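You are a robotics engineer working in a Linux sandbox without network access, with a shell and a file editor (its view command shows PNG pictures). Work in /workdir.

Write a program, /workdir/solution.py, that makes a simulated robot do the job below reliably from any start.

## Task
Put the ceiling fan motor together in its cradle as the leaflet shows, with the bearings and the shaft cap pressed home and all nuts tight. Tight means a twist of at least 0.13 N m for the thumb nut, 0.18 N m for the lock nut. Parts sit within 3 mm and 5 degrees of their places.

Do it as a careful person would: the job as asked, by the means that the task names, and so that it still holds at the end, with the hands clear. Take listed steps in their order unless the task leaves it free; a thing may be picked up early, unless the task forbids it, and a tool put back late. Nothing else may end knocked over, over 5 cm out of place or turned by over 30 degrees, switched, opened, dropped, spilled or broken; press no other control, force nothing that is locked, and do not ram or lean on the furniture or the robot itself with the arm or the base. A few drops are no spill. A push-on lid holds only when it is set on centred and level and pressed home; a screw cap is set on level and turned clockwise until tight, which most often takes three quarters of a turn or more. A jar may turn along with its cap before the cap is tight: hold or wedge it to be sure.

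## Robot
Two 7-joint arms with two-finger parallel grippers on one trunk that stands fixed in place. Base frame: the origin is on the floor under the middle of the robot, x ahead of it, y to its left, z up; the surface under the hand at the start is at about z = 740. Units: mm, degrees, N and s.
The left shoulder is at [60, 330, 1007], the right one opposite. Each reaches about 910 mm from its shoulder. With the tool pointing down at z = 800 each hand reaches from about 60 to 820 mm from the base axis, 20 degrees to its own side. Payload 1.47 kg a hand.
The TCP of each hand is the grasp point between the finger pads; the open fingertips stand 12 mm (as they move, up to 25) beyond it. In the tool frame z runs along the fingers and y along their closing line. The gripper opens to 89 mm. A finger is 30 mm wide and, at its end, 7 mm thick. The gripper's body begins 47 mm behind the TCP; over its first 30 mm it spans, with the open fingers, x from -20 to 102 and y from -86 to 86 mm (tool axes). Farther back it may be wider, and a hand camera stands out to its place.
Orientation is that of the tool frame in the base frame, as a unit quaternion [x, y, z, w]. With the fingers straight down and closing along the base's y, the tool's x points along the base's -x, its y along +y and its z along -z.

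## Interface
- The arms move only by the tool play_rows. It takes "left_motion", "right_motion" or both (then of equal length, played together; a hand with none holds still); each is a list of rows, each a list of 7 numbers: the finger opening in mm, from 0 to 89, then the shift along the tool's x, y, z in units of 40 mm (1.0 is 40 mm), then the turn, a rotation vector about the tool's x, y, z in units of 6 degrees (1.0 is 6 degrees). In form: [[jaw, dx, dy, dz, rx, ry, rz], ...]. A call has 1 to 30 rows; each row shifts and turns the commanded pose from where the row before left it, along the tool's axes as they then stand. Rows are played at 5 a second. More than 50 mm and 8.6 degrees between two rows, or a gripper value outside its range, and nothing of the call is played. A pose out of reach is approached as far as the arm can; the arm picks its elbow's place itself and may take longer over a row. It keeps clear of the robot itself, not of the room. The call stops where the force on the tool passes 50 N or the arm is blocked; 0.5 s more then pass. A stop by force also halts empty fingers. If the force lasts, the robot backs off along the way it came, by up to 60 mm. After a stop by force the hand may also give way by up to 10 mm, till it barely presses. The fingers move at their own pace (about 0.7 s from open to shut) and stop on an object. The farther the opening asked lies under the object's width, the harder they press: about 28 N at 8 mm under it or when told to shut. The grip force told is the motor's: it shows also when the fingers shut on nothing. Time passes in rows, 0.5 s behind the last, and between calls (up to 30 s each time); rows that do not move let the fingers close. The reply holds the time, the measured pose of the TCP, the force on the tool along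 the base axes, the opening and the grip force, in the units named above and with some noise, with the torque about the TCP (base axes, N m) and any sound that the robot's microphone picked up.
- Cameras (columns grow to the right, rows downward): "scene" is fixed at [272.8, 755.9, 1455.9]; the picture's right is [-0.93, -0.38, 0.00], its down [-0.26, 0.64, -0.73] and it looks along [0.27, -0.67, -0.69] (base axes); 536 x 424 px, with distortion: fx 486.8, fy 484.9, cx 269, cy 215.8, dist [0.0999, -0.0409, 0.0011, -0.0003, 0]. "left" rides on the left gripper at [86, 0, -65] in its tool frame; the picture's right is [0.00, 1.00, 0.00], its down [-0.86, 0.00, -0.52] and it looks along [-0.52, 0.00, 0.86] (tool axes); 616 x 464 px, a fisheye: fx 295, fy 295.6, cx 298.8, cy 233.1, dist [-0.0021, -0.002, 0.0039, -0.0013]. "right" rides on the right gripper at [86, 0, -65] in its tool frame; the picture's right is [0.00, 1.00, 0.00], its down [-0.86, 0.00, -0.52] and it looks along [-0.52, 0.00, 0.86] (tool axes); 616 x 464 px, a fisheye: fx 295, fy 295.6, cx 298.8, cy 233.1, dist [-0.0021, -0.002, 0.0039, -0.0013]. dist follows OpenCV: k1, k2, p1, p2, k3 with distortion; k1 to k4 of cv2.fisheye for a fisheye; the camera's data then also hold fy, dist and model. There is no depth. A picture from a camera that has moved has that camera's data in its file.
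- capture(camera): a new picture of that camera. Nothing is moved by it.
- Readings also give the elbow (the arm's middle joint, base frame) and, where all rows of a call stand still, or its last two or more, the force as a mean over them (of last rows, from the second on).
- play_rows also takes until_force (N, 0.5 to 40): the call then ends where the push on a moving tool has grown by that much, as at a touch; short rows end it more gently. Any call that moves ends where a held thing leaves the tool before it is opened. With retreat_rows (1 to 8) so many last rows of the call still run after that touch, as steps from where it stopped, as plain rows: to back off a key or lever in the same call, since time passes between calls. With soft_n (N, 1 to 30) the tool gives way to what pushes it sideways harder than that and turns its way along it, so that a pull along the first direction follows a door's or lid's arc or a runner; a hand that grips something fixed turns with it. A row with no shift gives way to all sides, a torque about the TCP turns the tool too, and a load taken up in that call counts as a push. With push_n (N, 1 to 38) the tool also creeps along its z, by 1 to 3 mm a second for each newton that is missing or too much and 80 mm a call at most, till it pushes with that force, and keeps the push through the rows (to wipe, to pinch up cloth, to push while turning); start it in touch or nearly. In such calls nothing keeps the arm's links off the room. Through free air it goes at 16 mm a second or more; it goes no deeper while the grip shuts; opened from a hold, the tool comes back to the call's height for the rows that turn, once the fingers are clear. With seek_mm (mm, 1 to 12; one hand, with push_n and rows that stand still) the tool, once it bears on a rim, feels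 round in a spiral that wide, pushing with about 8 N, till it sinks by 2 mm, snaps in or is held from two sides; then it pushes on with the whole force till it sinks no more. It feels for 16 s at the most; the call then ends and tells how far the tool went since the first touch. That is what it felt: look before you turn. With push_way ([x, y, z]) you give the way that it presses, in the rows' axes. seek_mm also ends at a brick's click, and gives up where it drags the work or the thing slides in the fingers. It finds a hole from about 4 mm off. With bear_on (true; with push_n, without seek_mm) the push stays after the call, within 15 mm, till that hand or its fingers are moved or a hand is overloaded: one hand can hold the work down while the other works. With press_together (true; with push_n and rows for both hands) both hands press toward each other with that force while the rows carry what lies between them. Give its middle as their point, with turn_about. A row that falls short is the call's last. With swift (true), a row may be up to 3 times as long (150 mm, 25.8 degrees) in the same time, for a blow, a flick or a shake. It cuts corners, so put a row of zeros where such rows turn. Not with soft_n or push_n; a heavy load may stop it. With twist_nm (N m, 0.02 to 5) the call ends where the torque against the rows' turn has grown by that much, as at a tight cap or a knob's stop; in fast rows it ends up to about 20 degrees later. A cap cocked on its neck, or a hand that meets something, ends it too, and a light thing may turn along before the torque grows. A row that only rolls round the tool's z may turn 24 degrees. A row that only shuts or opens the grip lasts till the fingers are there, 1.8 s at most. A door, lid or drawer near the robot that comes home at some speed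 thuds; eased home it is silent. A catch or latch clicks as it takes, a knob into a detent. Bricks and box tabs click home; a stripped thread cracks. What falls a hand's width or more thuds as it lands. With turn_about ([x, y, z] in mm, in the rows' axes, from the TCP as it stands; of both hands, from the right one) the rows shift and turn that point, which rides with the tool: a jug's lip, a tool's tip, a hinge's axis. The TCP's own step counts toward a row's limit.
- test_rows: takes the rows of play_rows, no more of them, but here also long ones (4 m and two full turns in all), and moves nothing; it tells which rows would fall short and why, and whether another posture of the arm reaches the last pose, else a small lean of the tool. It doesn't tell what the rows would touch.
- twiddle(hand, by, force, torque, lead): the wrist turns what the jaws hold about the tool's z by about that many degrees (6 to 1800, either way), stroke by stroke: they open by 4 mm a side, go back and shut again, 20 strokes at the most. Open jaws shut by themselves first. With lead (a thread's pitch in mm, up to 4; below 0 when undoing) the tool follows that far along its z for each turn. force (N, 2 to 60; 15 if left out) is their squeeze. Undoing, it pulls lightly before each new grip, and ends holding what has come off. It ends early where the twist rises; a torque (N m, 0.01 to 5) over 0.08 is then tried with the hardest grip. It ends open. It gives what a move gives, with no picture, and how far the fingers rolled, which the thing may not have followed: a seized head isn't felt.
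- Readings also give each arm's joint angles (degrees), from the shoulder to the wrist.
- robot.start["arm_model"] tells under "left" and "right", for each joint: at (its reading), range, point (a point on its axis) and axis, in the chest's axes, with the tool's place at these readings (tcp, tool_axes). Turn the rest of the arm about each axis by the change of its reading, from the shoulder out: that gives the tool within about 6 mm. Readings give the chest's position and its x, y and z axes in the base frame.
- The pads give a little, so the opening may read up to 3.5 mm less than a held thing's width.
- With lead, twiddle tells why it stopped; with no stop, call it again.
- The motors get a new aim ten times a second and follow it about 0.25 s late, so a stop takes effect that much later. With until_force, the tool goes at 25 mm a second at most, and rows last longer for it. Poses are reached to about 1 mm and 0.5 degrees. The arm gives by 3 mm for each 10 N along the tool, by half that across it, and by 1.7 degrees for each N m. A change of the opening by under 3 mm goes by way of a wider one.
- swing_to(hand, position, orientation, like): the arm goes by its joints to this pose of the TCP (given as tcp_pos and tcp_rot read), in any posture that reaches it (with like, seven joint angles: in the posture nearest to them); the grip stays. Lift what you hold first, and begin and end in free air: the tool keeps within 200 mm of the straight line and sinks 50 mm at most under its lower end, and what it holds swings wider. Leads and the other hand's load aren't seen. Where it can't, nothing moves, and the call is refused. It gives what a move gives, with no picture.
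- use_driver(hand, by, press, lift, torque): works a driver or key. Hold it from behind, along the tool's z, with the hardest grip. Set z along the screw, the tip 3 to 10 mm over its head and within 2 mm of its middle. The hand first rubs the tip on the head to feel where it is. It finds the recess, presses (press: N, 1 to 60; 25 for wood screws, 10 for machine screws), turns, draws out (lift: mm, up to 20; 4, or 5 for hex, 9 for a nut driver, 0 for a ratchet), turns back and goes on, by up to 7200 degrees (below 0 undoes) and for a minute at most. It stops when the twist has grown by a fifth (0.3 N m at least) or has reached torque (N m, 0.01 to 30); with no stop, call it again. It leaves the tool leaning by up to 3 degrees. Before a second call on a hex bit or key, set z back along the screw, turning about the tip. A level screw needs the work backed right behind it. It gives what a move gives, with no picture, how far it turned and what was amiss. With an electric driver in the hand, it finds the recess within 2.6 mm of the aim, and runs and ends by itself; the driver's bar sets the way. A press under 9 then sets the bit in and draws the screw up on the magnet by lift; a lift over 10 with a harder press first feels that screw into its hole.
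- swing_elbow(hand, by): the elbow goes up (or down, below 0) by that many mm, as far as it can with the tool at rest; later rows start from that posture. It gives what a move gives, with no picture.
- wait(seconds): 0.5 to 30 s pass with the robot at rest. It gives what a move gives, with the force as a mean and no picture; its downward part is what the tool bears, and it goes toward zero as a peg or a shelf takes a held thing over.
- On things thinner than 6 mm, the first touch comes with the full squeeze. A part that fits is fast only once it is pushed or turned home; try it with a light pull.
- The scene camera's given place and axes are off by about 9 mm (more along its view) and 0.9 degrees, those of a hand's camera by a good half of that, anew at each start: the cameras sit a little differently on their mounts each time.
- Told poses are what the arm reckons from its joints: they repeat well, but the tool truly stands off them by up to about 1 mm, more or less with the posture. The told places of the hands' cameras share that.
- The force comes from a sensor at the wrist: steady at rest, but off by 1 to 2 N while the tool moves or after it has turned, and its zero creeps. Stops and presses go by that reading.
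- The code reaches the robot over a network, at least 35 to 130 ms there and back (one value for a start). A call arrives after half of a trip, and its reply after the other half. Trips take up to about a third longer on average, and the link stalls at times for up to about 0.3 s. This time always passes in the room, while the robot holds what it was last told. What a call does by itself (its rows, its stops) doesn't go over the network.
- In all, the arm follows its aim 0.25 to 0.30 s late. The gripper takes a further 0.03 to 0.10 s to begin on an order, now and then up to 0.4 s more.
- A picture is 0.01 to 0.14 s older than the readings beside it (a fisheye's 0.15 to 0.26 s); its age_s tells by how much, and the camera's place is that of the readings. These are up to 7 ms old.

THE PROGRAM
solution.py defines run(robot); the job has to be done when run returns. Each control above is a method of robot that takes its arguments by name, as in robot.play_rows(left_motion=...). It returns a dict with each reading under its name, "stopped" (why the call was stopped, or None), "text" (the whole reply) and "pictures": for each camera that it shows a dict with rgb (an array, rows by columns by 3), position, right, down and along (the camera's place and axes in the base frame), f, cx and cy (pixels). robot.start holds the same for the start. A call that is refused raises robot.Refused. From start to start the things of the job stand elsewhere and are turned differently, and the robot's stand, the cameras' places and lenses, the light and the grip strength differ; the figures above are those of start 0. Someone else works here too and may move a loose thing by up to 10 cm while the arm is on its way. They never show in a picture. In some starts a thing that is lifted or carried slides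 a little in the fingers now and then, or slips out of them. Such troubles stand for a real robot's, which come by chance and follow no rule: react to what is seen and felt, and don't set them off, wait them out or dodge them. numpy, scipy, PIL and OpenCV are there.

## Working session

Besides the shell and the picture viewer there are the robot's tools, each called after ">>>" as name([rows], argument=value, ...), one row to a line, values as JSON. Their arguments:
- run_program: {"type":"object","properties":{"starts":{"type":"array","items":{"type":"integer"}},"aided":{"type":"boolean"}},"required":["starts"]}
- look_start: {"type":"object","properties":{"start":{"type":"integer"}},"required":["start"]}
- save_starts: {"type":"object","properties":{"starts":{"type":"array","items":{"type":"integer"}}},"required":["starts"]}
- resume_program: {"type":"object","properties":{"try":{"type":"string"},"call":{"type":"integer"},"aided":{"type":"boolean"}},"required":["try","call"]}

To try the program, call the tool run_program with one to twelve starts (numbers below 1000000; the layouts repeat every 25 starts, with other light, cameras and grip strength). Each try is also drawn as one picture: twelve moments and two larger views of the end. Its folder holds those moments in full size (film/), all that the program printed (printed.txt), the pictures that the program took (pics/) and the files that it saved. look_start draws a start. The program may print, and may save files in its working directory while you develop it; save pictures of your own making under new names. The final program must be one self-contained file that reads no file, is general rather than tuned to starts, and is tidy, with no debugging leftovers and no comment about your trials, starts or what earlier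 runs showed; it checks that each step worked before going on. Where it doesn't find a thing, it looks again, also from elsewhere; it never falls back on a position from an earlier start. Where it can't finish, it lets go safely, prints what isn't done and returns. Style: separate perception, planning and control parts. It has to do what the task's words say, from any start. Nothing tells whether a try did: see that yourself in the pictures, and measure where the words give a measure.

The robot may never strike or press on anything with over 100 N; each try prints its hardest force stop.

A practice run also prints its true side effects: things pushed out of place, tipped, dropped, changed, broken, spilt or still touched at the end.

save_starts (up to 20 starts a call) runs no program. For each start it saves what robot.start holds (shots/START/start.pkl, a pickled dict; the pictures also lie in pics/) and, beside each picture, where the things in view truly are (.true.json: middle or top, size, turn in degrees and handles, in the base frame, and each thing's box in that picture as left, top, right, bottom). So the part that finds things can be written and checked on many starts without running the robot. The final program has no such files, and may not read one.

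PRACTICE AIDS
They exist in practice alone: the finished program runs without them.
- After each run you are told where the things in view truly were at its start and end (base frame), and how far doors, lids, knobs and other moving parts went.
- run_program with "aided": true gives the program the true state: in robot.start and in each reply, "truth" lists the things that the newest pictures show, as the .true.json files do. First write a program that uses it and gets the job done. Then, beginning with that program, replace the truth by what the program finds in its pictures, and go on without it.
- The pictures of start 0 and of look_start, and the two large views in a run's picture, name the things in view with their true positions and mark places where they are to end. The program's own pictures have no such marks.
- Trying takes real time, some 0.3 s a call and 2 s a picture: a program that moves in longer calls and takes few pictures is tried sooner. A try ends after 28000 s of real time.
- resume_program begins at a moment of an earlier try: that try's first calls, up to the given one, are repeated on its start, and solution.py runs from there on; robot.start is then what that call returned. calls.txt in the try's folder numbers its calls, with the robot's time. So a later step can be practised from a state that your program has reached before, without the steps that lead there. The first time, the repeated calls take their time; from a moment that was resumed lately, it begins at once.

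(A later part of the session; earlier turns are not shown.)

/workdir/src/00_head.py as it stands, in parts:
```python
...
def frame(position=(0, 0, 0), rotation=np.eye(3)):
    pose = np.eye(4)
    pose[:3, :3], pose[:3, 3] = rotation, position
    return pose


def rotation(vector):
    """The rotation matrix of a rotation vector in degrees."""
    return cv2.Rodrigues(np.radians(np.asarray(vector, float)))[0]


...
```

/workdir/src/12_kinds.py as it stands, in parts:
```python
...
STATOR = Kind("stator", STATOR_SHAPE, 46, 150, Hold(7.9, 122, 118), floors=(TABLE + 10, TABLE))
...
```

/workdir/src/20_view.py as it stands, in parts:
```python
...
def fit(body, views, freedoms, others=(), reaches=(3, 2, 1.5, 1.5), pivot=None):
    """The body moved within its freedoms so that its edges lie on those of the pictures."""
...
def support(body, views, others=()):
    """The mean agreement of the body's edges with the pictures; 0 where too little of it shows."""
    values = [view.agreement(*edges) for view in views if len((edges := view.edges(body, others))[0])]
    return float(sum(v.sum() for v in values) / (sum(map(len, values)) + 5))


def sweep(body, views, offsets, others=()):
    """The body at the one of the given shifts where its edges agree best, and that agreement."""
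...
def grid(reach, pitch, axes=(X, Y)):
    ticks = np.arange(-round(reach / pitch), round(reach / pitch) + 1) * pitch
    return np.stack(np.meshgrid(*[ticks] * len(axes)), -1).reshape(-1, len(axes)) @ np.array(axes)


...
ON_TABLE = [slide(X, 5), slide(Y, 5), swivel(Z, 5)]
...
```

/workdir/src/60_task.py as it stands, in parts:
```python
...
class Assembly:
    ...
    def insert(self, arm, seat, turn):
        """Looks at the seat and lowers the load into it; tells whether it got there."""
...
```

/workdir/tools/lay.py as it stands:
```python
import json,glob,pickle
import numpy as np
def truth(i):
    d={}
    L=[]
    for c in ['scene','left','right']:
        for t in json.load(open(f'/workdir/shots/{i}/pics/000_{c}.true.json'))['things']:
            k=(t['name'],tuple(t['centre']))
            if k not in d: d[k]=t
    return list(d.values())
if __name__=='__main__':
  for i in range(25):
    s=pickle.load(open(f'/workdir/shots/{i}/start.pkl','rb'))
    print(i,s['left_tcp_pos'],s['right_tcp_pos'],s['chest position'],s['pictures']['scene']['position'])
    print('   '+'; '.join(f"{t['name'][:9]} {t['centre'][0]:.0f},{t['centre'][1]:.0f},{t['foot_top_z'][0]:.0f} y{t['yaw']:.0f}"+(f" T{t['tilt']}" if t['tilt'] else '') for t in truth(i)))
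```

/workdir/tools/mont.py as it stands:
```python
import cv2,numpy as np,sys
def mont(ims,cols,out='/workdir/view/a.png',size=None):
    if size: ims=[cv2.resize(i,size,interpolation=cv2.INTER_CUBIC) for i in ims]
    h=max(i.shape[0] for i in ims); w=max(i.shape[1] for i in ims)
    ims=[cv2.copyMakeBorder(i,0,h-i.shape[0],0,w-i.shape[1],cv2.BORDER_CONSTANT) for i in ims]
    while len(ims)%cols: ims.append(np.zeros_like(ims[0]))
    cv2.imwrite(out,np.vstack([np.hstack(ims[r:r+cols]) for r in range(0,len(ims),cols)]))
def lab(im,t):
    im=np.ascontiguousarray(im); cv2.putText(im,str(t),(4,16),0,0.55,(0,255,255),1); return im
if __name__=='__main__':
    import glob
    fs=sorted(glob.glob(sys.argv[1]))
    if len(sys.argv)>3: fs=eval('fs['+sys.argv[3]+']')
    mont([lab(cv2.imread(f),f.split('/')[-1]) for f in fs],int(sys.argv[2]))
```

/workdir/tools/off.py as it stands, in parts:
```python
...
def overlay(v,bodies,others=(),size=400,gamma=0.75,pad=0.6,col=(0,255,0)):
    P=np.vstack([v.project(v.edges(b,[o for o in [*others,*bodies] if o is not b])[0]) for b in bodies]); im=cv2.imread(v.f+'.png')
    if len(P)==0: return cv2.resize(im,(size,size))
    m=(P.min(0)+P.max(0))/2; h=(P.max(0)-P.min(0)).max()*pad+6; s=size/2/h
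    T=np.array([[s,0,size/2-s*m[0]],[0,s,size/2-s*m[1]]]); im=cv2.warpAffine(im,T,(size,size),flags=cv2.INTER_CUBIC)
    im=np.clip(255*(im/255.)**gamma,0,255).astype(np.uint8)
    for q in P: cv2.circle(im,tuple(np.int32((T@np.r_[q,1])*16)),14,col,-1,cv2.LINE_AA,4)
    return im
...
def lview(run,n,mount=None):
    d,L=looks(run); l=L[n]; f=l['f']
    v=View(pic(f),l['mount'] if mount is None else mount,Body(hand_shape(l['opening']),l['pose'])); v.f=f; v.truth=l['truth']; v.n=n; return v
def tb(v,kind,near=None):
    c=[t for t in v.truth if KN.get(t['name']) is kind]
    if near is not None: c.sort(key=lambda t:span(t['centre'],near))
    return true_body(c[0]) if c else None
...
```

View /workdir/view/a.png

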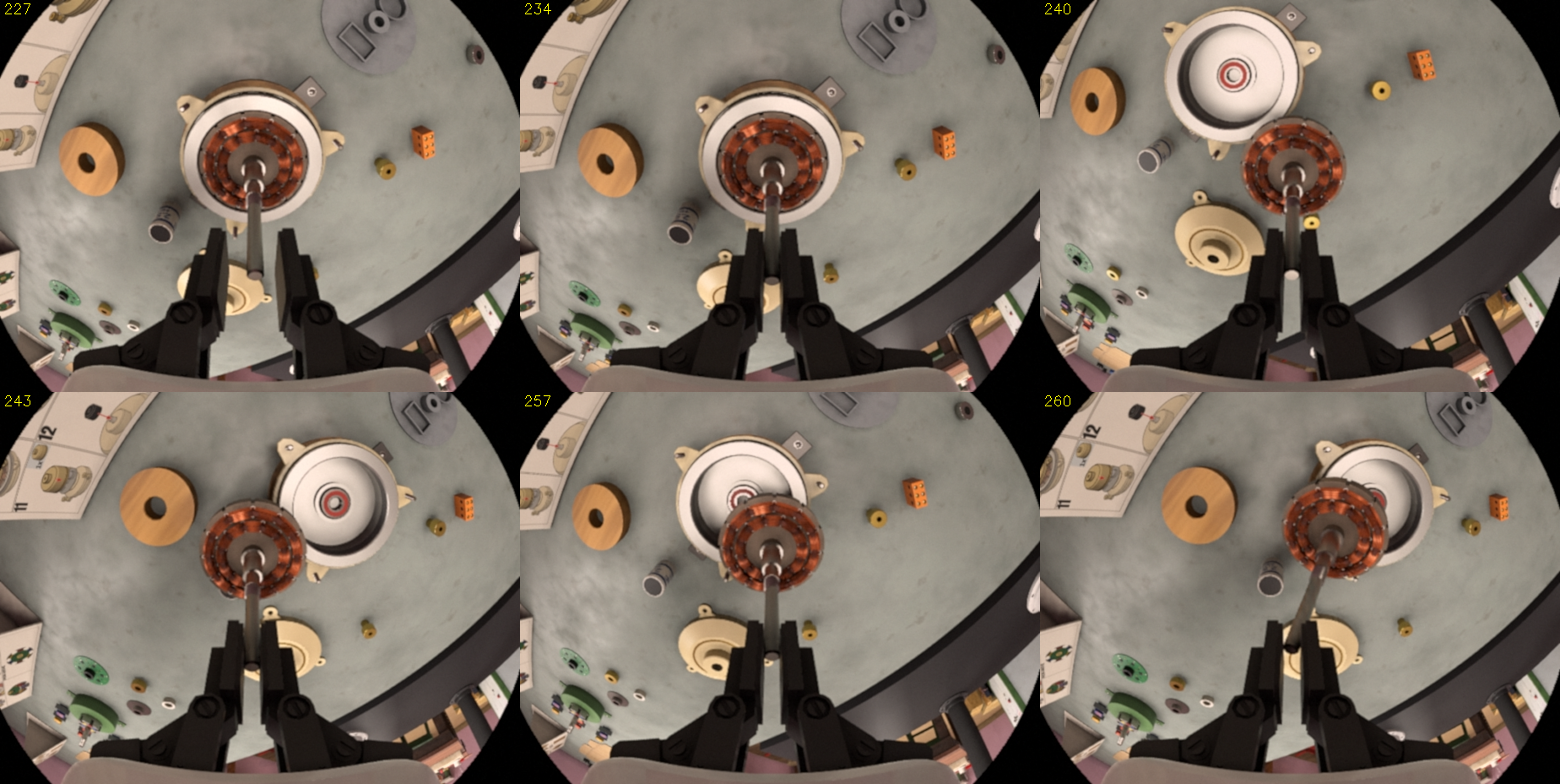

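```bash
cd /workdir; cat tools/tune.py; cat > /tmp/t14.py <<'E'
import sys; sys.path.insert(0,'/workdir/tools')
from off import *
run='024_start1'; m=frame((0.2,1.27,0.31),rotation((-0.35,-0.1,-0.42)))
ims=[]
for n in (173,181,192,209,219,227):
    v=lview(run,n,m); b=tb(v,STATOR); b=fit(sweep(b,[v],grid(4,.5))[0],[v],ON_TABLE[:2])
    im=overlay(v,[b],size=520,pad=0.55); ims.append(lab(im,'%d %.2f'%(n,support(b,[v]))))
mont(ims,3)
E
python3 /tmp/t14.py
```

```text
import sys; sys.path.insert(0,'/workdir/tools')
from off import *
def tune(sets,names=None,maxd=450):
    """sets: list of (views,[(name,Body)])"""
    acc={}
    for V,A in sets:
        for name,b in A:
            if names and name not in names: continue
            for k,(P,Tn) in enumerate(b.shape.fixed):
                sh=Shape(*b.shape.solids); sh.edges=lambda eye,P=P,Tn=Tn:(P,Tn)
                for v in V:
                    if np.linalg.norm(v.eye-place_of(b.pose))>maxd: continue
                    p,g,o,w=v.measure(Body(sh,b.pose),[x for _,x in A if x is not b],1.5)
                    if not len(p): continue
                    q=transform(inverse(b.pose),p); idx=np.linalg.norm(q[:,None]-P[None],axis=2).argmin(1); t=Tn[idx]
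                    out=np.cross(t,Z)@b.pose[:3,:3].T
                    acc.setdefault((name,k),[]).append(np.c_[(g*out).sum(1),g[:,2],o,w])
    last=None
    for (name,k),L in acc.items():
        D=np.vstack(L); P,Tn=SH[name].fixed[k]
        s=robust_step(D[:,:2],D[:,2],D[:,3],np.zeros(2),0.4); c=P.mean(0); closed=abs(Tn.mean(0)).max()<0.01
        if name!=last: print('\n'+name,end=': '); last=name
        if abs(Tn[0,2])<0.5: print((f"[r{np.linalg.norm(P[0]-c):.1f} z{c[2]:.1f}" if closed else f"[line{np.round(c)}")+f" {s[0]:+.2f} {s[1]:+.2f} w{D[:,3].mean():.2f}]",end=' ')
    print()
if __name__=='__main__':
    OUT=pickle.load(open('/workdir/view/cal.pkl','rb')); sets=[]
    for (n,side),(m,A) in OUT.items():
        if (n,side)==(118,'left'): continue
        V=[view(f,m) for f in files(f'023_start{n}',side)]
        B=calibrate(V,[Body(SH[a],p) for a,p in A],(2,1.5,1.5)); OUT[n,side]=(m,[(a,b.pose) for (a,_),b in zip(A,B)])
        for v in V: v.colour=None
        sets.append((V,[(a,b) for (a,_),b in zip(A,B)]))
    pickle.dump(OUT,open('/workdir/view/cal.pkl','wb'))
    tune(sets)
```

View /workdir/view/a.png

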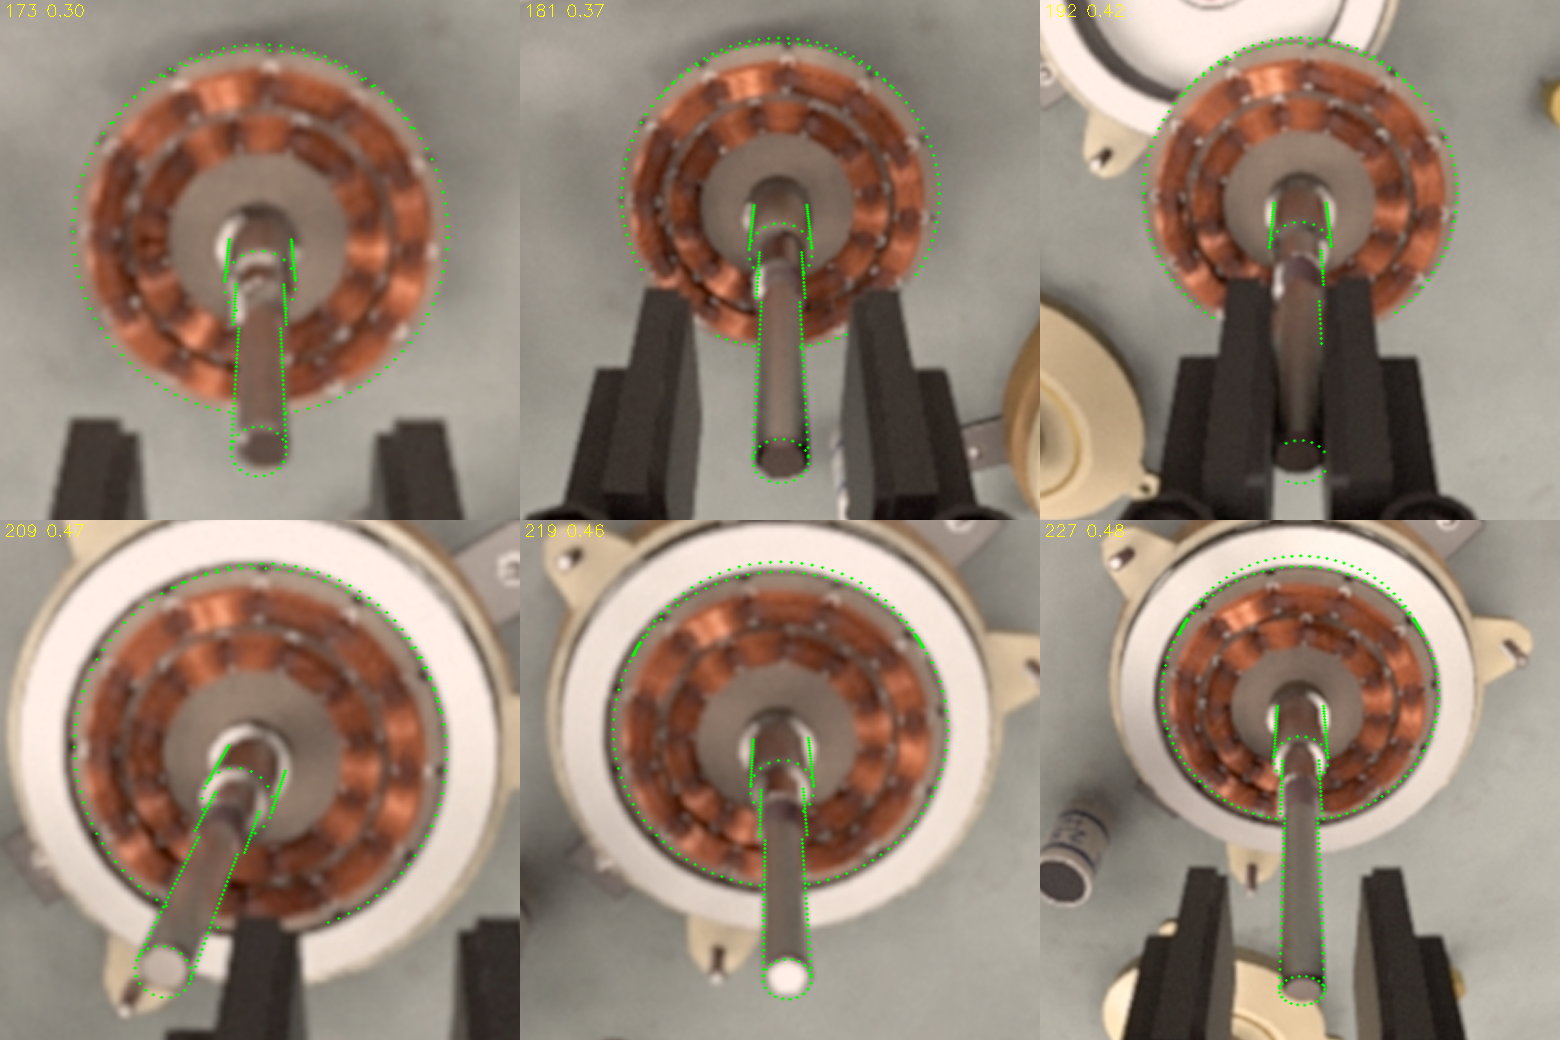

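```bash
cd /workdir; wc -l src/*.py tools/*.py; cat src/00_head.py src/10_models.py src/12_kinds.py
```

```text
   109 src/00_head.py
   180 src/10_models.py
   106 src/12_kinds.py
   254 src/20_view.py
   178 src/22_find.py
    51 src/24_track.py
   272 src/30_plan.py
   141 src/40_arm.py
   238 src/50_cell.py
   275 src/60_task.py
    10 tools/build.py
    56 tools/circ.py
    72 tools/geo.py
    92 tools/harness.py
    15 tools/lay.py
   122 tools/lib0.py
    14 tools/mont.py
    52 tools/off.py
    34 tools/tune.py
  2271 total
"""Assembles the ceiling fan motor in its cradle, in the order of the leaflet.

Lengths are in mm, angles in degrees, forces in N. A pose is a 4 x 4 matrix in the base frame.
The file runs from the models over perception, planning and control to the task itself.
"""
import re
from contextlib import suppress
from copy import copy
from dataclasses import dataclass
from functools import cached_property, lru_cache
from itertools import product

import cv2
import numpy as np
from scipy import ndimage
from scipy.spatial.transform import Rotation

X, Y, Z = np.eye(3)
TABLE = 740.0
SIDES = {"left": 1, "right": -1}


# ======================================================================================
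# Geometry
# ======================================================================================

def frame(position=(0, 0, 0), rotation=np.eye(3)):
    pose = np.eye(4)
    pose[:3, :3], pose[:3, 3] = rotation, position
    return pose


def rotation(vector):
    """The rotation matrix of a rotation vector in degrees."""
    return cv2.Rodrigues(np.radians(np.asarray(vector, float)))[0]


def rotation_vector(matrix):
    return Rotation.from_matrix(matrix[:3, :3]).as_rotvec(degrees=True)


def upright(x, y, z, yaw=0.0):
    return frame((x, y, z), rotation(Z * yaw))


def inverse(pose):
    return frame(-pose[:3, 3] @ pose[:3, :3], pose[:3, :3].T)


def transform(pose, points):
    return np.asarray(points, float) @ pose[:3, :3].T + pose[:3, 3]


def shifted(pose, offset):
    return frame(offset) @ pose


def turned(pose, vector, pivot):
    """The pose turned by a rotation vector about a point, both in the base frame."""
    matrix = rotation(vector)
    return frame(pivot - matrix @ pivot, matrix) @ pose


def place_of(pose):
    return pose[:3, 3].copy()


def bearing(vector):
    return float(np.degrees(np.arctan2(vector[1], vector[0])))


def heading(angle):
    return np.array([np.cos(np.radians(angle)), np.sin(np.radians(angle)), 0.0])


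def yaw_of(pose):
    return bearing(pose[:3, 0])


def tilt_of(pose):
    return float(np.degrees(np.arccos(np.clip(pose[2, 2], -1, 1))))


def wrap(angle, period=360.0):
    return (angle + period / 2) % period - period / 2


def span(a, b):
    """The level distance between two points."""
    return float(np.hypot(a[0] - b[0], a[1] - b[1]))


def unit(vectors):
    return vectors / (np.linalg.norm(vectors, axis=-1, keepdims=True) + 1e-12)


def raised(pose, height):
    return shifted(pose, height * Z)


def pointing_down(yaw, lean=0.0):
    """A tool rotation with a level closing line. The lean lifts the camera and points the fingers its way."""
    return rotation(Z * yaw) @ rotation(Y * (180 + lean))


def hand_yaw(pose):
    """The part of a tool's rotation that is a turn about the vertical, as pointing_down takes it."""
    turn = pose[:3, :3] @ pointing_down(0).T
    return float(np.degrees(np.arctan2(turn[1, 0] - turn[0, 1], turn[0, 0] + turn[1, 1])))


# ======================================================================================
# Models: the shapes of the parts and of the hand
# ======================================================================================

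def circle_points(radius, z, centre=(0, 0), pitch=2.5):
    """Points on a level circle, and its tangents there."""
    angles = np.linspace(0, 2 * np.pi, int(np.clip(2 * np.pi * radius / pitch, 20, 100)), endpoint=False)
    cos, sin, zero = np.cos(angles), np.sin(angles), np.zeros_like(angles)
    return np.c_[centre[0] + radius * cos, centre[1] + radius * sin, z + zero], np.c_[-sin, cos, zero]


def line_points(a, b, pitch=2.0):
    a, b = np.array(a, float), np.array(b, float)
    count = max(2, int(np.linalg.norm(b - a) / pitch))
    return a + np.outer((np.arange(count) + 0.5) / count, b - a), np.tile(unit(b - a), (count, 1))


@dataclass
class Tube:
    """An upright tube. rims names those that show as edges: top, bore, foot, and the side's outline."""
    bore: float
    radius: float
    low: float
    high: float
    at: tuple = (0.0, 0.0)
    rims: str = "top bore foot side"

    def edges(self):
        circles = (("top", self.radius, self.high), ("bore", self.bore, self.high), ("foot", self.radius, self.low))
        return [circle_points(r, z, self.at) for name, r, z in circles if name in self.rims and r > 0]

    def outline(self, eye):
        distance = span(eye, self.at)
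        if "side" not in self.rims or distance < 1.5 * self.radius:
            return []
        middle, half = bearing(eye[:2] - self.at), np.degrees(np.arccos(self.radius / distance))
        feet = [self.radius * heading(middle + sign * half) + (*self.at, 0) for sign in (-1, 1)]
        return [line_points(foot + self.low * Z, foot + self.high * Z) for foot in feet]

    def surface(self, pitch):
        """Points that cover the underside."""
        radii = np.linspace(0, self.radius, 2 + int(self.radius / pitch))
        return np.vstack([circle_points(radius, self.low, self.at, pitch)[0] for radius in radii])

    def column(self):
        return *self.at, self.bore, self.radius, self.high

    def hides(self, points, rays, slack):
        ends = (np.array([[self.low + slack], [self.high - slack]]) - points[:, 2]) / rays[:, 2]
        first, last = np.maximum(ends.min(0), 0), np.minimum(ends.max(0), 1)
        start, way = points[:, :2] - self.at, rays[:, :2]
        nearest = np.clip(-(start * way).sum(1) / (way * way).sum(1), first, last)
        inner, *outer = (np.linalg.norm(start + t[:, None] * way, axis=1) for t in (nearest, first, last))
        in_wall = np.maximum(*outer) > self.bore + slack if self.bore else True
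        return (first < last) & (inner < self.radius - slack) & in_wall


@dataclass
class Box:
    """A box along the axes. rims names the edges that show: those of the top and the upright ones."""
    low: tuple
    high: tuple
    rims: str = "top side"

    def edges(self):
        (x0, y0, z0), (x1, y1, z1) = self.low, self.high
        corners = [(x0, y0), (x1, y0), (x1, y1), (x0, y1)]
        top = [line_points((*corners[i - 1], z1), (*corners[i], z1)) for i in range(4)]
        sides = [line_points((*corner, z0), (*corner, z1)) for corner in corners]
        return top * ("top" in self.rims) + sides * ("side" in self.rims)

    def outline(self, eye):
        return []

    def surface(self, pitch):
        ticks = [np.linspace(a, b, 2 + int((b - a) / pitch)) for a, b in zip(self.low, self.high)]
        points = np.stack(np.meshgrid(*ticks), -1).reshape(-1, 3)
        return points[(np.isclose(points, self.low) | np.isclose(points, self.high)).any(1)]

    def column(self):
        return *np.add(self.low, self.high)[:2] / 2, 0, span(self.low, self.high) / 2, self.high[2]

    def hides(self, points, rays, slack):
        ends = np.array([np.add(self.low, slack) - points, np.subtract(self.high, slack) - points]) / rays
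        return np.maximum(ends.min(0).max(1), 0) < np.minimum(ends.max(0).min(1), 1)


class Shape:
    """Solids, further edges drawn on them, and rings (radius, z, colour) of what they look like."""

    def __init__(self, *solids, marks=(), paint=()):
        self.solids, self.paint = solids, paint
        self.marks = list(marks)

    @cached_property
    def fixed(self):
        return [edge for solid in self.solids for edge in solid.edges()] + self.marks

    def edges(self, eye):
        pieces = self.fixed + [line for solid in self.solids for line in solid.outline(eye)]
        return np.vstack([piece[0] for piece in pieces]), np.vstack([piece[1] for piece in pieces])

    def hides(self, points, eye, slack):
        rays = eye - points + 1e-6
        return np.any([solid.hides(points, rays, slack) for solid in self.solids], axis=0)


def rings(*pairs):
    return [circle_points(radius, z) for radius, z in pairs]


def rectangle(x0, x1, y0, y1, z):
    return Box((x0, y0, z), (x1, y1, z), "top").edges()


LUG_RADIUS = 75.0
LUGS = [tuple(LUG_RADIUS * heading(angle)[:2]) for angle in (0, 120, 240)]
HOLDER_RADIUS = 28.3

BASE_SHAPE = Shape(
    Tube(61.4, 64.8, 18, 29.4, rims="top bore"), Tube(49, 61.4, 4, 21.2, rims="bore"),
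    Tube(16.3, 20.8, 4, 12, rims="top bore"), *[Tube(0, 2.5, 30, 46, at, "side") for at in LUGS],
    marks=[line_points(*transform(upright(0, 0, 29.4, angle), [(65, 13 * side, 0), (82, 6 * side, 0)]), 1.2)
           for angle in (0, 120, 240) for side in (-1, 1)],
    paint=[(63, 29.4, "cream"), (35, 4, "steel")])
RED_SHAPE = Shape(Tube(6.2, 15.9, 0.7, 9.7), marks=rings((9, 10), (13, 10)), paint=[(11, 10, "red")])
RING_SHAPE = Shape(Tube(47.1, 59.7, 1.2, 15.7), paint=[(53.5, 16, "steel")])
STATOR_SHAPE = Shape(
    Tube(0, 46, 12.5, 30.3), Tube(0, 7.5, 32, 68.5, rims="top side"), Tube(0, 5, 68, 96, rims="side"),
    Tube(0, 3.9, 96, 150, rims="top side"), paint=[(32, 36, "copper")])
SHAFT_TIP_SHAPE = Shape(Tube(0, 3.9, -24, 0, rims="top side"))
BLUE_SHAPE = Shape(Tube(7.65, 17.4, 0.8, 10.7), marks=rings((10, 11), (14.6, 11)), paint=[(12.3, 11, "blue")])
COVER_SHAPE = Shape(
    Tube(0, 64.4, 0, 12, rims="top"), Tube(0, 52, 12, 18, rims=""), Tube(0, 40, 18, 25, rims=""),
    Tube(0, 21.2, 25, 39), *[Tube(2.9, 8.7, 0, 5.7, at, "top bore") for at in LUGS],
    marks=rings((35.6, 25), (39.1, 25), (7.5, 40.3)), paint=[(14, 40, "cream"), (30, 25, "cream"), (52, 19, "cream")])
THUMB_SHAPE = Shape(Tube(0, 6, 0.2, 13, rims="foot side"), Tube(2.4, 9.5, 12.8, 24.8),
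                    paint=[(6, 25, "brass"), (9.5, 18, "brass")])
CARRIER_SHAPE = Shape(
    Tube(0, 51.8, 0, 3.3, rims="top"), Tube(5, 11, 3.5, 16.2), Tube(14.3, 15.9, 3.5, 11.3, (-HOLDER_RADIUS, 0), "top bore foot"),
    marks=rectangle(19.6, 37.1, -15.8, 15.8, 10.3) + rectangle(18.3, 38.4, -17.1, 17.1, 10.3), paint=[(48, 3, "slate")])
LOCK_SHAPE = Shape(Tube(4.8, 11.7, 1, 13.6), paint=[(8.5, 14, "steel"), (11.7, 7, "shaded steel")])
TERMINAL_SHAPE = Shape(Box((-8, -15, 0), (8, 15, 24)), paint=[(6, 24, "orange")])
CAPACITOR_SHAPE = Shape(Tube(0, 13.5, 0, 44.6), marks=rings((11.8, 45), (13.5, 36.3), (13.5, 12)),
                        paint=[(7, 45, "black")])
CANOPY_SHAPE = Shape(
    Tube(0, 50, 0, 47.5), Tube(0, 45.6, 47.5, 53.4, rims="top"), Tube(0, 17.6, 53.2, 67.5), marks=rings((4.2, 69.2)),
    paint=[(11, 69, "cream"), (32, 53, "cream"), (50, 28, "cream")])
CAP_SHAPE = Shape(Tube(0, 9.7, 0.6, 12.6), paint=[(6, 14, "black"), (9.7, 7, "black")])


def fingertip(opening):
    """How far the fingertips stand beyond the TCP; they swing on an arc as they open."""
    return np.sqrt(56.0 ** 2 - ((opening - 17) / 2) ** 2) - 30.9


def finger_boxes(opening):
    tip, half, knuckle = fingertip(opening), opening / 2, 58.4 + 0.31 * opening
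    links = ((15, half, half + 7.5, tip - 18, tip), (15, half, half + 10, tip - 38, tip - 18),
             (16, half, half + 22, tip - 55, tip - 38), (17, max(0.6 * half, 12), knuckle, -80, tip - 55))
    return [Box((-wide, low, near), (wide, high, far)) for wide, inner, outer, near, far in links
            for low, high in ((inner, outer), (-outer, -inner))]


PALM = Box((-25, -55, -120), (38, 55, -47))
HAND_FITTINGS = (Box((75, -20, -95), (112, 20, -58)), Box((36, -15, -122), (95, 15, -95)),
                 Box((-62, -35, -115), (-25, 35, -75)), Box((-42, -42, -260), (42, 42, -120)))


def hand_shape(opening):
    """What of the hand its own camera sees, in the tool frame."""
    return Shape(PALM, *finger_boxes(opening))


@lru_cache(maxsize=None)
def hand_points(opening, pitch):
    """Points on the surface of the hand, in the tool frame."""
    return np.vstack([box.surface(pitch) for box in (PALM, *finger_boxes(opening), *HAND_FITTINGS)])


@dataclass
class Hold:
    """How a part is held. Heights are above its foot.

    width: the opening on it. contact: where the pads' contact should begin. lowest: the lowest
    a fingertip may go. aside: how far the held wall lies off the axis, along the closing line.
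    yaws: the hand's yaws in the part's frame, if they aren't free.
    """
    width: float
    contact: float
    lowest: float
    leans: tuple = (0, 15, 28, 40)
    aside: float = 0.0
    yaws: tuple = ()


@dataclass(eq=False)
class Kind:
    """A kind of part. period is the turn after which it looks the same, 0 if it is round."""
    name: str
    shape: Shape
    radius: float
    height: float
    hold: Hold = None
    period: float = 0.0
    floors: tuple = (TABLE,)


BASE = Kind("bottom cover", BASE_SHAPE, 84, 46, period=120, floors=(TABLE + 8,))
RED = Kind("red bearing", RED_SHAPE, 16, 10, Hold(31.9, 5, 2.5))
RING = Kind("rotor ring", RING_SHAPE, 60, 16, Hold(14.9, 3, 2, aside=53.5))
STATOR = Kind("stator", STATOR_SHAPE, 46, 150, Hold(7.9, 122, 118), floors=(TABLE + 10, TABLE))
BLUE = Kind("blue bearing", BLUE_SHAPE, 17.5, 11, Hold(34, 5, 2, leans=(38,)))
COVER = Kind("top cover", COVER_SHAPE, 84, 40, Hold(43.5, 30.5, 27.2, leans=(38,)), period=120)
THUMB = Kind("thumb nut", THUMB_SHAPE, 10, 25, Hold(19.2, 13, 9))
CARRIER = Kind("carrier", CARRIER_SHAPE, 52, 16, Hold(21, 8, 5.5, yaws=(0, 180)), period=360)
LOCK = Kind("lock nut", LOCK_SHAPE, 12, 14, Hold(23.5, 4, 2))
TERMINAL = Kind("terminal block", TERMINAL_SHAPE, 17, 24, Hold(29.8, 11, 10.5, yaws=(0, 180)), period=180)
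CAPACITOR = Kind("capacitor", CAPACITOR_SHAPE, 13.5, 45, Hold(26.4, 29, 27))
CANOPY = Kind("canopy", CANOPY_SHAPE, 51, 69, Hold(35.5, 56, 55.3))
CAP = Kind("shaft cap", CAP_SHAPE, 10, 14, Hold(19.9, 4, 2.5))


@dataclass
class Thread:
    """How a nut is tightened: the twist to reach in N m, and the fingertips' height above its foot at home."""
    pitch: float
    torque: float
    tips: float


THREADS = {THUMB: Thread(0.8, 0.18, 18), LOCK: Thread(1.5, 0.24, 4)}

# How the nearly shut fingertips stand on the parts that are pressed home.
PRESSES = {RED: Hold(10, 10, 10, leans=(0,)), BLUE: Hold(20, 11, 11, leans=(38,)), CAP: Hold(4, 14, 14, leans=(0,))}


@dataclass(eq=False)
class Seat:
    """Where a part belongs: by which part it is placed, where in that one's frame, and at what height.

    The heights are those of the foot above the table. rest: where it lies once let go. entry: where it
    first meets its seat or the shaft. stop: what it has to get under while held. home: where it ends.
    """
    kind: Kind
    on: Kind
    entry: float
    stop: float
    rest: float
    home: float
    at: tuple = (0.0, 0.0)
    over_shaft: bool = False


SEATS = (
    Seat(RED, BASE, 21, 17.3, 12, 12),
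    Seat(RING, BASE, 39, 36.5, 30, 30),
    Seat(STATOR, BASE, 35, 17, 14, 14),
    Seat(BLUE, STATOR, 164, 57, 54, 54, over_shaft=True),
    Seat(COVER, BASE, 136, 41, 38, 38, over_shaft=True),
    *[Seat(THUMB, COVER, 54, 51, 48, 43, at) for at in LUGS],
    Seat(CARRIER, STATOR, 164, 89, 83, 83, over_shaft=True),
    Seat(LOCK, STATOR, 164, 112, 108, 99, over_shaft=True),
    Seat(TERMINAL, CARRIER, 95, 89, 86, 86, (HOLDER_RADIUS, 0)),
    Seat(CAPACITOR, CARRIER, 96, 89, 86, 86, (-HOLDER_RADIUS, 0)),
    Seat(CANOPY, STATOR, 115, 89, 86, 86, over_shaft=True),
    Seat(CAP, CANOPY, 164, 161, 155, 155),
)
CARRIER_YAW = 90.0

# Ranges of log(red / green), log(blue / green) and log(green), each less that of the table.
COLOURS = {
    "table": ((-0.03, 0.03), (-0.03, 0.02), (-0.7, 0.4)),
    "black": ((-0.02, 0.09), (-0.01, 0.10), (-2.5, -0.55)),
    "blue": ((-0.45, -0.05), (0.25, 0.90), (-1.2, 0.1)),
    "brass": ((0.04, 0.33), (-0.80, -0.22), (-1.2, 0.8)),
    "copper": ((0.35, 0.90), (-0.55, -0.12), (-1.4, 0.0)),
    "cream": ((0.05, 0.16), (-0.26, -0.08), (-0.5, 0.8)),
    "orange": ((0.28, 0.80), (-0.95, -0.30), (-0.7, 0.4)),
    "red": ((0.35, 1.30), (-0.14, 0.05), (-1.4, 0.1)),
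    "slate": ((-0.01, 0.04), (0.045, 0.10), (-0.6, 0.25)),
    "steel": ((0.04, 0.20), (-0.02, 0.06), (-0.9, 0.8)),
    "shaded steel": ((-0.04, 0.14), (-0.04, 0.05), (-1.4, -0.2)),
}
```

```bash
cd /workdir; cat src/20_view.py
```

```text
# ======================================================================================
# Perception: pictures, and fitting shapes to their edges
# ======================================================================================

@dataclass
class Body:
    """A shape at a pose."""
    shape: Shape
    pose: np.ndarray

    def hides(self, points, eye, slack=0.4):
        back = inverse(self.pose)
        return self.shape.hides(transform(back, points), transform(back, eye), slack)


def sample(image, pixels):
    """Bilinear samples of an image at an array of (column, row) of any shape."""
    flat = np.asarray(pixels, np.float32).reshape(-1, 2)
    padded = np.resize(flat, (-(-len(flat) // 1000), 1000, 2))
    values = cv2.remap(image, padded, None, cv2.INTER_LINEAR, borderMode=cv2.BORDER_REPLICATE)
    return values.reshape(-1, *image.shape[2:])[:len(flat)].reshape(*pixels.shape[:-1], *image.shape[2:])


def edge_field(tone, floor):
    """Along the ridges of the edges, their direction as (cos, sin) of the doubled angle; elsewhere 0."""
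    dx, dy = (cv2.Scharr(tone, cv2.CV_32F, *order, scale=1 / 32) for order in ((1, 0), (0, 1)))
    xx, yy, xy = ((a * b).sum(2) for a, b in ((dx, dx), (dy, dy), (dx, dy)))
    energy, angle = xx + yy, np.arctan2(2 * xy, xx - yy) / 2
    across = np.dstack([np.cos(angle), np.sin(angle)])
    pixels = np.dstack(np.meshgrid(np.arange(tone.shape[1]), np.arange(tone.shape[0])))
    ridge = (energy >= sample(energy, pixels + across)) & (energy > sample(energy, pixels - across))
    doubled = np.dstack([xx - yy, 2 * xy]) * (ridge / (energy + floor ** 2))[..., None]
    return 2.2 * cv2.GaussianBlur(np.float32(doubled), (0, 0), 0.9)


class View:
    """A picture of a hand's camera with its lens, its pose and the hand that shows in it."""

    def __init__(self, picture, mount, hand):
        self.told = frame(picture["position"], np.array([picture["right"], picture["down"], picture["along"]]).T)
        self.focal = np.array([picture["f"], picture["fy"]])
        self.centre = np.array([picture["cx"], picture["cy"]])
        self.lens = np.array(picture["dist"], float)
        self.hand, self.mount, self.loads = hand, mount, []
        rgb = np.asarray(picture["rgb"], np.float32)
        self.size = np.array(rgb.shape[1::-1])
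        coarse = np.dstack(np.meshgrid(np.arange(2, self.size[0], 4), np.arange(2, self.size[1], 4)))
        rays = self.rays(coarse)
        free = self.frames(coarse) & ~hand.hides(self.eye + 500 * rays.reshape(-1, 3), self.eye, -3.0).reshape(rays.shape[:2])
        ground = self.eye + rays * ((TABLE - self.eye[2]) / np.minimum(rays[..., 2:], -0.05))
        on_table = free & (abs(ground[..., 0] - 540) < 240) & (abs(ground[..., 1]) < 600)
        on_table = coarse[on_table if on_table.sum() > 200 else free]
        self.free = self.enlarged(free)
        self.tone = cv2.GaussianBlur(np.sqrt(rgb + 8), (0, 0), 0.8)
        grain = np.linalg.norm(sample(self.tone, on_table + (1, 0)) - sample(self.tone, on_table - (1, 0)), axis=1) / 2
        self.field = edge_field(self.tone, 3.5 * max(0.02, float(np.median(grain))))
        logs = np.log(cv2.GaussianBlur(rgb, (0, 0), 0.7) + 6)
        red, green, blue = np.moveaxis(logs - np.median(sample(logs, on_table), axis=0), 2, 0)
        shade = cv2.medianBlur(np.uint8(100 * np.clip(sample(green, coarse) * free + 0.5, 0, 0.7)), 25) / 100 - 0.5
        self.colour = np.dstack([red - green, blue - green, green - self.enlarged(shade)]).astype(np.float32)

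    def enlarged(self, coarse):
        return cv2.resize(coarse.astype(np.float32), tuple(map(int, self.size)))

    @property
    def pose(self):
        return self.told @ self.mount

    @property
    def eye(self):
        return place_of(self.pose)

    def seen_from(self, tool):
        """The same camera at another pose of its hand, to tell what it would show."""
        other = copy(self)
        other.told, other.hand = tool @ inverse(self.hand.pose) @ self.told, Body(self.hand.shape, tool)
        return other

    def masked(self, load):
        """The same view, in which a held body hides what is behind it."""
        other = copy(self)
        other.loads = [load]
        return other

    def project(self, points):
        local = transform(inverse(self.pose), points)
        radius = np.hypot(local[..., 0], local[..., 1]) + 1e-9
        angle = np.minimum(np.arctan2(radius, local[..., 2]), 1.4)
        bent = angle * np.polyval([*self.lens[::-1], 1], angle * angle)
        return local[..., :2] * (bent / radius)[..., None] * self.focal + self.centre

    def rays(self, pixels):
        flat = (pixels - self.centre) / self.focal
        bent = angle = np.linalg.norm(flat, axis=-1, keepdims=True) + 1e-9
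        for _ in range(3):
            angle = bent / np.polyval([*self.lens[::-1], 1], angle * angle)
        return np.concatenate([flat / bent * np.sin(angle), np.cos(angle)], axis=-1) @ self.pose[:3, :3].T

    def frames(self, pixels):
        return ((pixels > 3) & (pixels < self.size - 4)).all(-1) & (
            np.linalg.norm((pixels - self.centre) / self.focal, axis=-1) < 1.07)

    def shows(self, points, bodies=()):
        """Which of the points are in the picture and hidden neither by the hand nor by the bodies."""
        seen = self.frames(self.project(points)) & ~self.hand.hides(points, self.eye, -1.0)
        for body in [*bodies, *self.loads]:
            seen &= ~body.hides(points, self.eye)
        return seen

    def edges(self, body, others=()):
        """The points of a body's edges that show, and the edges' normals in the picture."""
        points, tangents = body.shape.edges(transform(inverse(body.pose), self.eye))
        points, tangents = transform(body.pose, points), tangents @ body.pose[:3, :3].T
        seen = self.shows(points, [body, *others])
        points, tangents = points[seen], tangents[seen]
        along = unit(self.project(points + 0.1 * tangents) - self.project(points))
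        return points, along[:, ::-1] * (1, -1)

    def agreement(self, points, normals):
        """From -1 to 1: how well the picture's edges run as these would. Leading axes are alternatives."""
        doubled = np.c_[normals[:, 0] ** 2 - normals[:, 1] ** 2, 2 * normals[:, 0] * normals[:, 1]]
        pixels = self.project(points)
        return (sample(self.field, pixels) * doubled).sum(-1) * self.frames(pixels)

    def measure(self, body, others, reach):
        """Edge points of a body, their pixel gradients, their distances to the picture's edges, and weights."""
        points, normals = self.edges(body, others)
        if len(points) == 0:
            return points, points, np.zeros(0), np.zeros(0)
        pixels = self.project(points)
        steps = np.arange(-reach - 0.75, reach + 0.76, 0.25)
        profile = sample(self.tone, pixels[:, None] + steps[:, None] * normals[:, None])
        slope, steps = np.linalg.norm(profile[:, 4:] - profile[:, :-4], axis=2), steps[2:-2]
        peaks = (slope[:, 1:-1] >= slope[:, :-2]) & (slope[:, 1:-1] > slope[:, 2:])
        merit = peaks * np.sqrt(slope[:, 1:-1]) * np.exp(-0.5 * (steps[1:-1] / reach) ** 2)
        rows, best = np.arange(len(points)), merit.argmax(1) + 1
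        before, peak, after = (slope[rows, best + k] for k in (-1, 0, 1))
        offsets = steps[best] + 0.125 * (after - before) / np.maximum(2 * peak - before - after, 1e-6)
        weights = np.clip(self.agreement(self.eye + self.rays(pixels + offsets[:, None] * normals), normals), 0, 1)
        gradients = np.stack([((self.project(points + 0.1 * axis) - pixels) * normals).sum(1) / 0.1
                              for axis in np.eye(3)], axis=1)
        found = merit.max(1) > 0
        return points[found], gradients[found], offsets[found], weights[found] ** 2


def slide(direction, spread):
    """A freedom of a fit: a shift along a direction, expected to be about spread mm."""
    return np.r_[np.asarray(direction, float) * spread, 0, 0, 0]


def swivel(axis, spread):
    """A freedom of a fit: a turn about an axis, expected to be about spread degrees."""
    return np.r_[0, 0, 0, np.asarray(axis, float) * spread]


def displaced(pose, twist, pivot):
    return shifted(turned(pose, twist[3:], pivot), twist[:3])


def sensitivity(points, gradients, freedoms, pivot):
    return np.c_[gradients, np.radians(np.cross(points - pivot, gradients))] @ freedoms.T


def robust_step(jacobian, offsets, weights, so_far, scale):
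    """The step of the parameters that meets most of the edges, each parameter being held to 0 by a unit prior."""
    step = np.zeros(len(so_far))
    for width in scale * np.array([3, 2, 1.5, 1, 1, 1]):
        trust = weights / (1 + ((offsets - jacobian @ step) / width) ** 2)
        weighted = jacobian.T * trust
        step = np.linalg.solve(weighted @ jacobian + np.eye(len(step)), weighted @ offsets - so_far)
    return step


def fit(body, views, freedoms, others=(), reaches=(3, 2, 1.5, 1.5), pivot=None):
    """The body moved within its freedoms so that its edges lie on those of the pictures."""
    freedoms, start = np.array(freedoms), body.pose
    pivot = place_of(start) if pivot is None else pivot
    amounts = np.zeros(len(freedoms))
    for reach in reaches:
        points, gradients, offsets, weights = map(np.concatenate, zip(*(v.measure(body, others, reach) for v in views)))
        moved_pivot = pivot + (amounts @ freedoms)[:3]
        amounts += robust_step(sensitivity(points, gradients, freedoms, moved_pivot), offsets, weights, amounts, reach / 4)
        body = Body(body.shape, displaced(start, amounts @ freedoms, pivot))
    return body


def support(body, views, others=()):
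    """The mean agreement of the body's edges with the pictures; 0 where too little of it shows."""
    values = [view.agreement(*edges) for view in views if len((edges := view.edges(body, others))[0])]
    return float(sum(v.sum() for v in values) / (sum(map(len, values)) + 5))


def sweep(body, views, offsets, others=()):
    """The body at the one of the given shifts where its edges agree best, and that agreement."""
    total, count = np.zeros(len(offsets)), 5
    for view in views:
        points, normals = view.edges(body, others)
        keep = slice(None, None, 1 + len(points) // 160)
        if len(points):
            total += view.agreement(points[keep] + offsets[:, None], normals[keep]).sum(1)
            count += len(points[keep])
    return Body(body.shape, shifted(body.pose, offsets[total.argmax()])), float(total.max() / count)


def grid(reach, pitch, axes=(X, Y)):
    ticks = np.arange(-round(reach / pitch), round(reach / pitch) + 1) * pitch
    return np.stack(np.meshgrid(*[ticks] * len(axes)), -1).reshape(-1, len(axes)) @ np.array(axes)


def best_yaw(body, views, angles, others=()):
    choices = [Body(body.shape, body.pose @ upright(0, 0, 0, angle)) for angle in angles]
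    return max(choices, key=lambda choice: support(choice, views, others))


ON_TABLE = [slide(X, 5), slide(Y, 5), swivel(Z, 5)]


def as_seen(body, view):
    """Where a camera that may sit well off its told place shows the body."""
    for reach, pitch in ((30, 1.5), (3, 0.75)):
        depths = np.arange(-18, 19, 3)[:, None, None] * unit(place_of(body.pose) - view.eye)
        body = sweep(body, [view], (grid(reach, pitch) + depths).reshape(-1, 3))[0]
    return fit(body, [view], ON_TABLE + [slide(Z, 5)], reaches=(2, 1.5))


def calibrate(views, bodies, rough):
    """Corrects the mount that the views of one camera share, from upright bodies at known heights.

    Returns the bodies as placed anew. If rough, each view first finds them on its own.
    """
    own = np.array(ON_TABLE) * (3 if rough else 1)
    spreads = np.array([slide(X, 4), slide(Y, 4), slide(Z, 8)] + [swivel(axis, 0.6) for axis in np.eye(3)])
    mount, starts = views[0].mount, [body.pose for body in bodies]
    amounts = np.zeros(6 + 3 * len(bodies))
    amounts[:6] = np.r_[place_of(mount), rotation_vector(mount)] / spreads.diagonal()
    for alone in (rough, False, False, False):
        blocks = []
        for view in views:
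            camera = spreads @ np.kron(np.eye(2), view.pose[:3, :3].T)
            for index, body in enumerate(bodies):
                seen = as_seen(body, view) if alone else body
                points, gradients, offsets, weights = view.measure(seen, (), 1.5)
                moved = transform(body.pose @ inverse(seen.pose), points)
                jacobian = np.zeros((len(points), len(amounts)))
                jacobian[:, :6] = -sensitivity(moved, gradients, camera, view.eye)
                jacobian[:, 6 + 3 * index:9 + 3 * index] = sensitivity(moved, gradients, own, place_of(body.pose))
                blocks.append((jacobian, offsets + ((points - moved) * gradients).sum(1), weights))
        amounts += robust_step(*map(np.concatenate, zip(*blocks)), amounts, 5.0 if alone else 0.4)
        mount[:] = displaced(np.eye(4), amounts[:6] @ spreads, np.zeros(3))
        bodies = [Body(body.shape, displaced(start, row @ own, place_of(start)))
                  for body, start, row in zip(bodies, starts, amounts[6:].reshape(-1, 3))]
    return bodies
```

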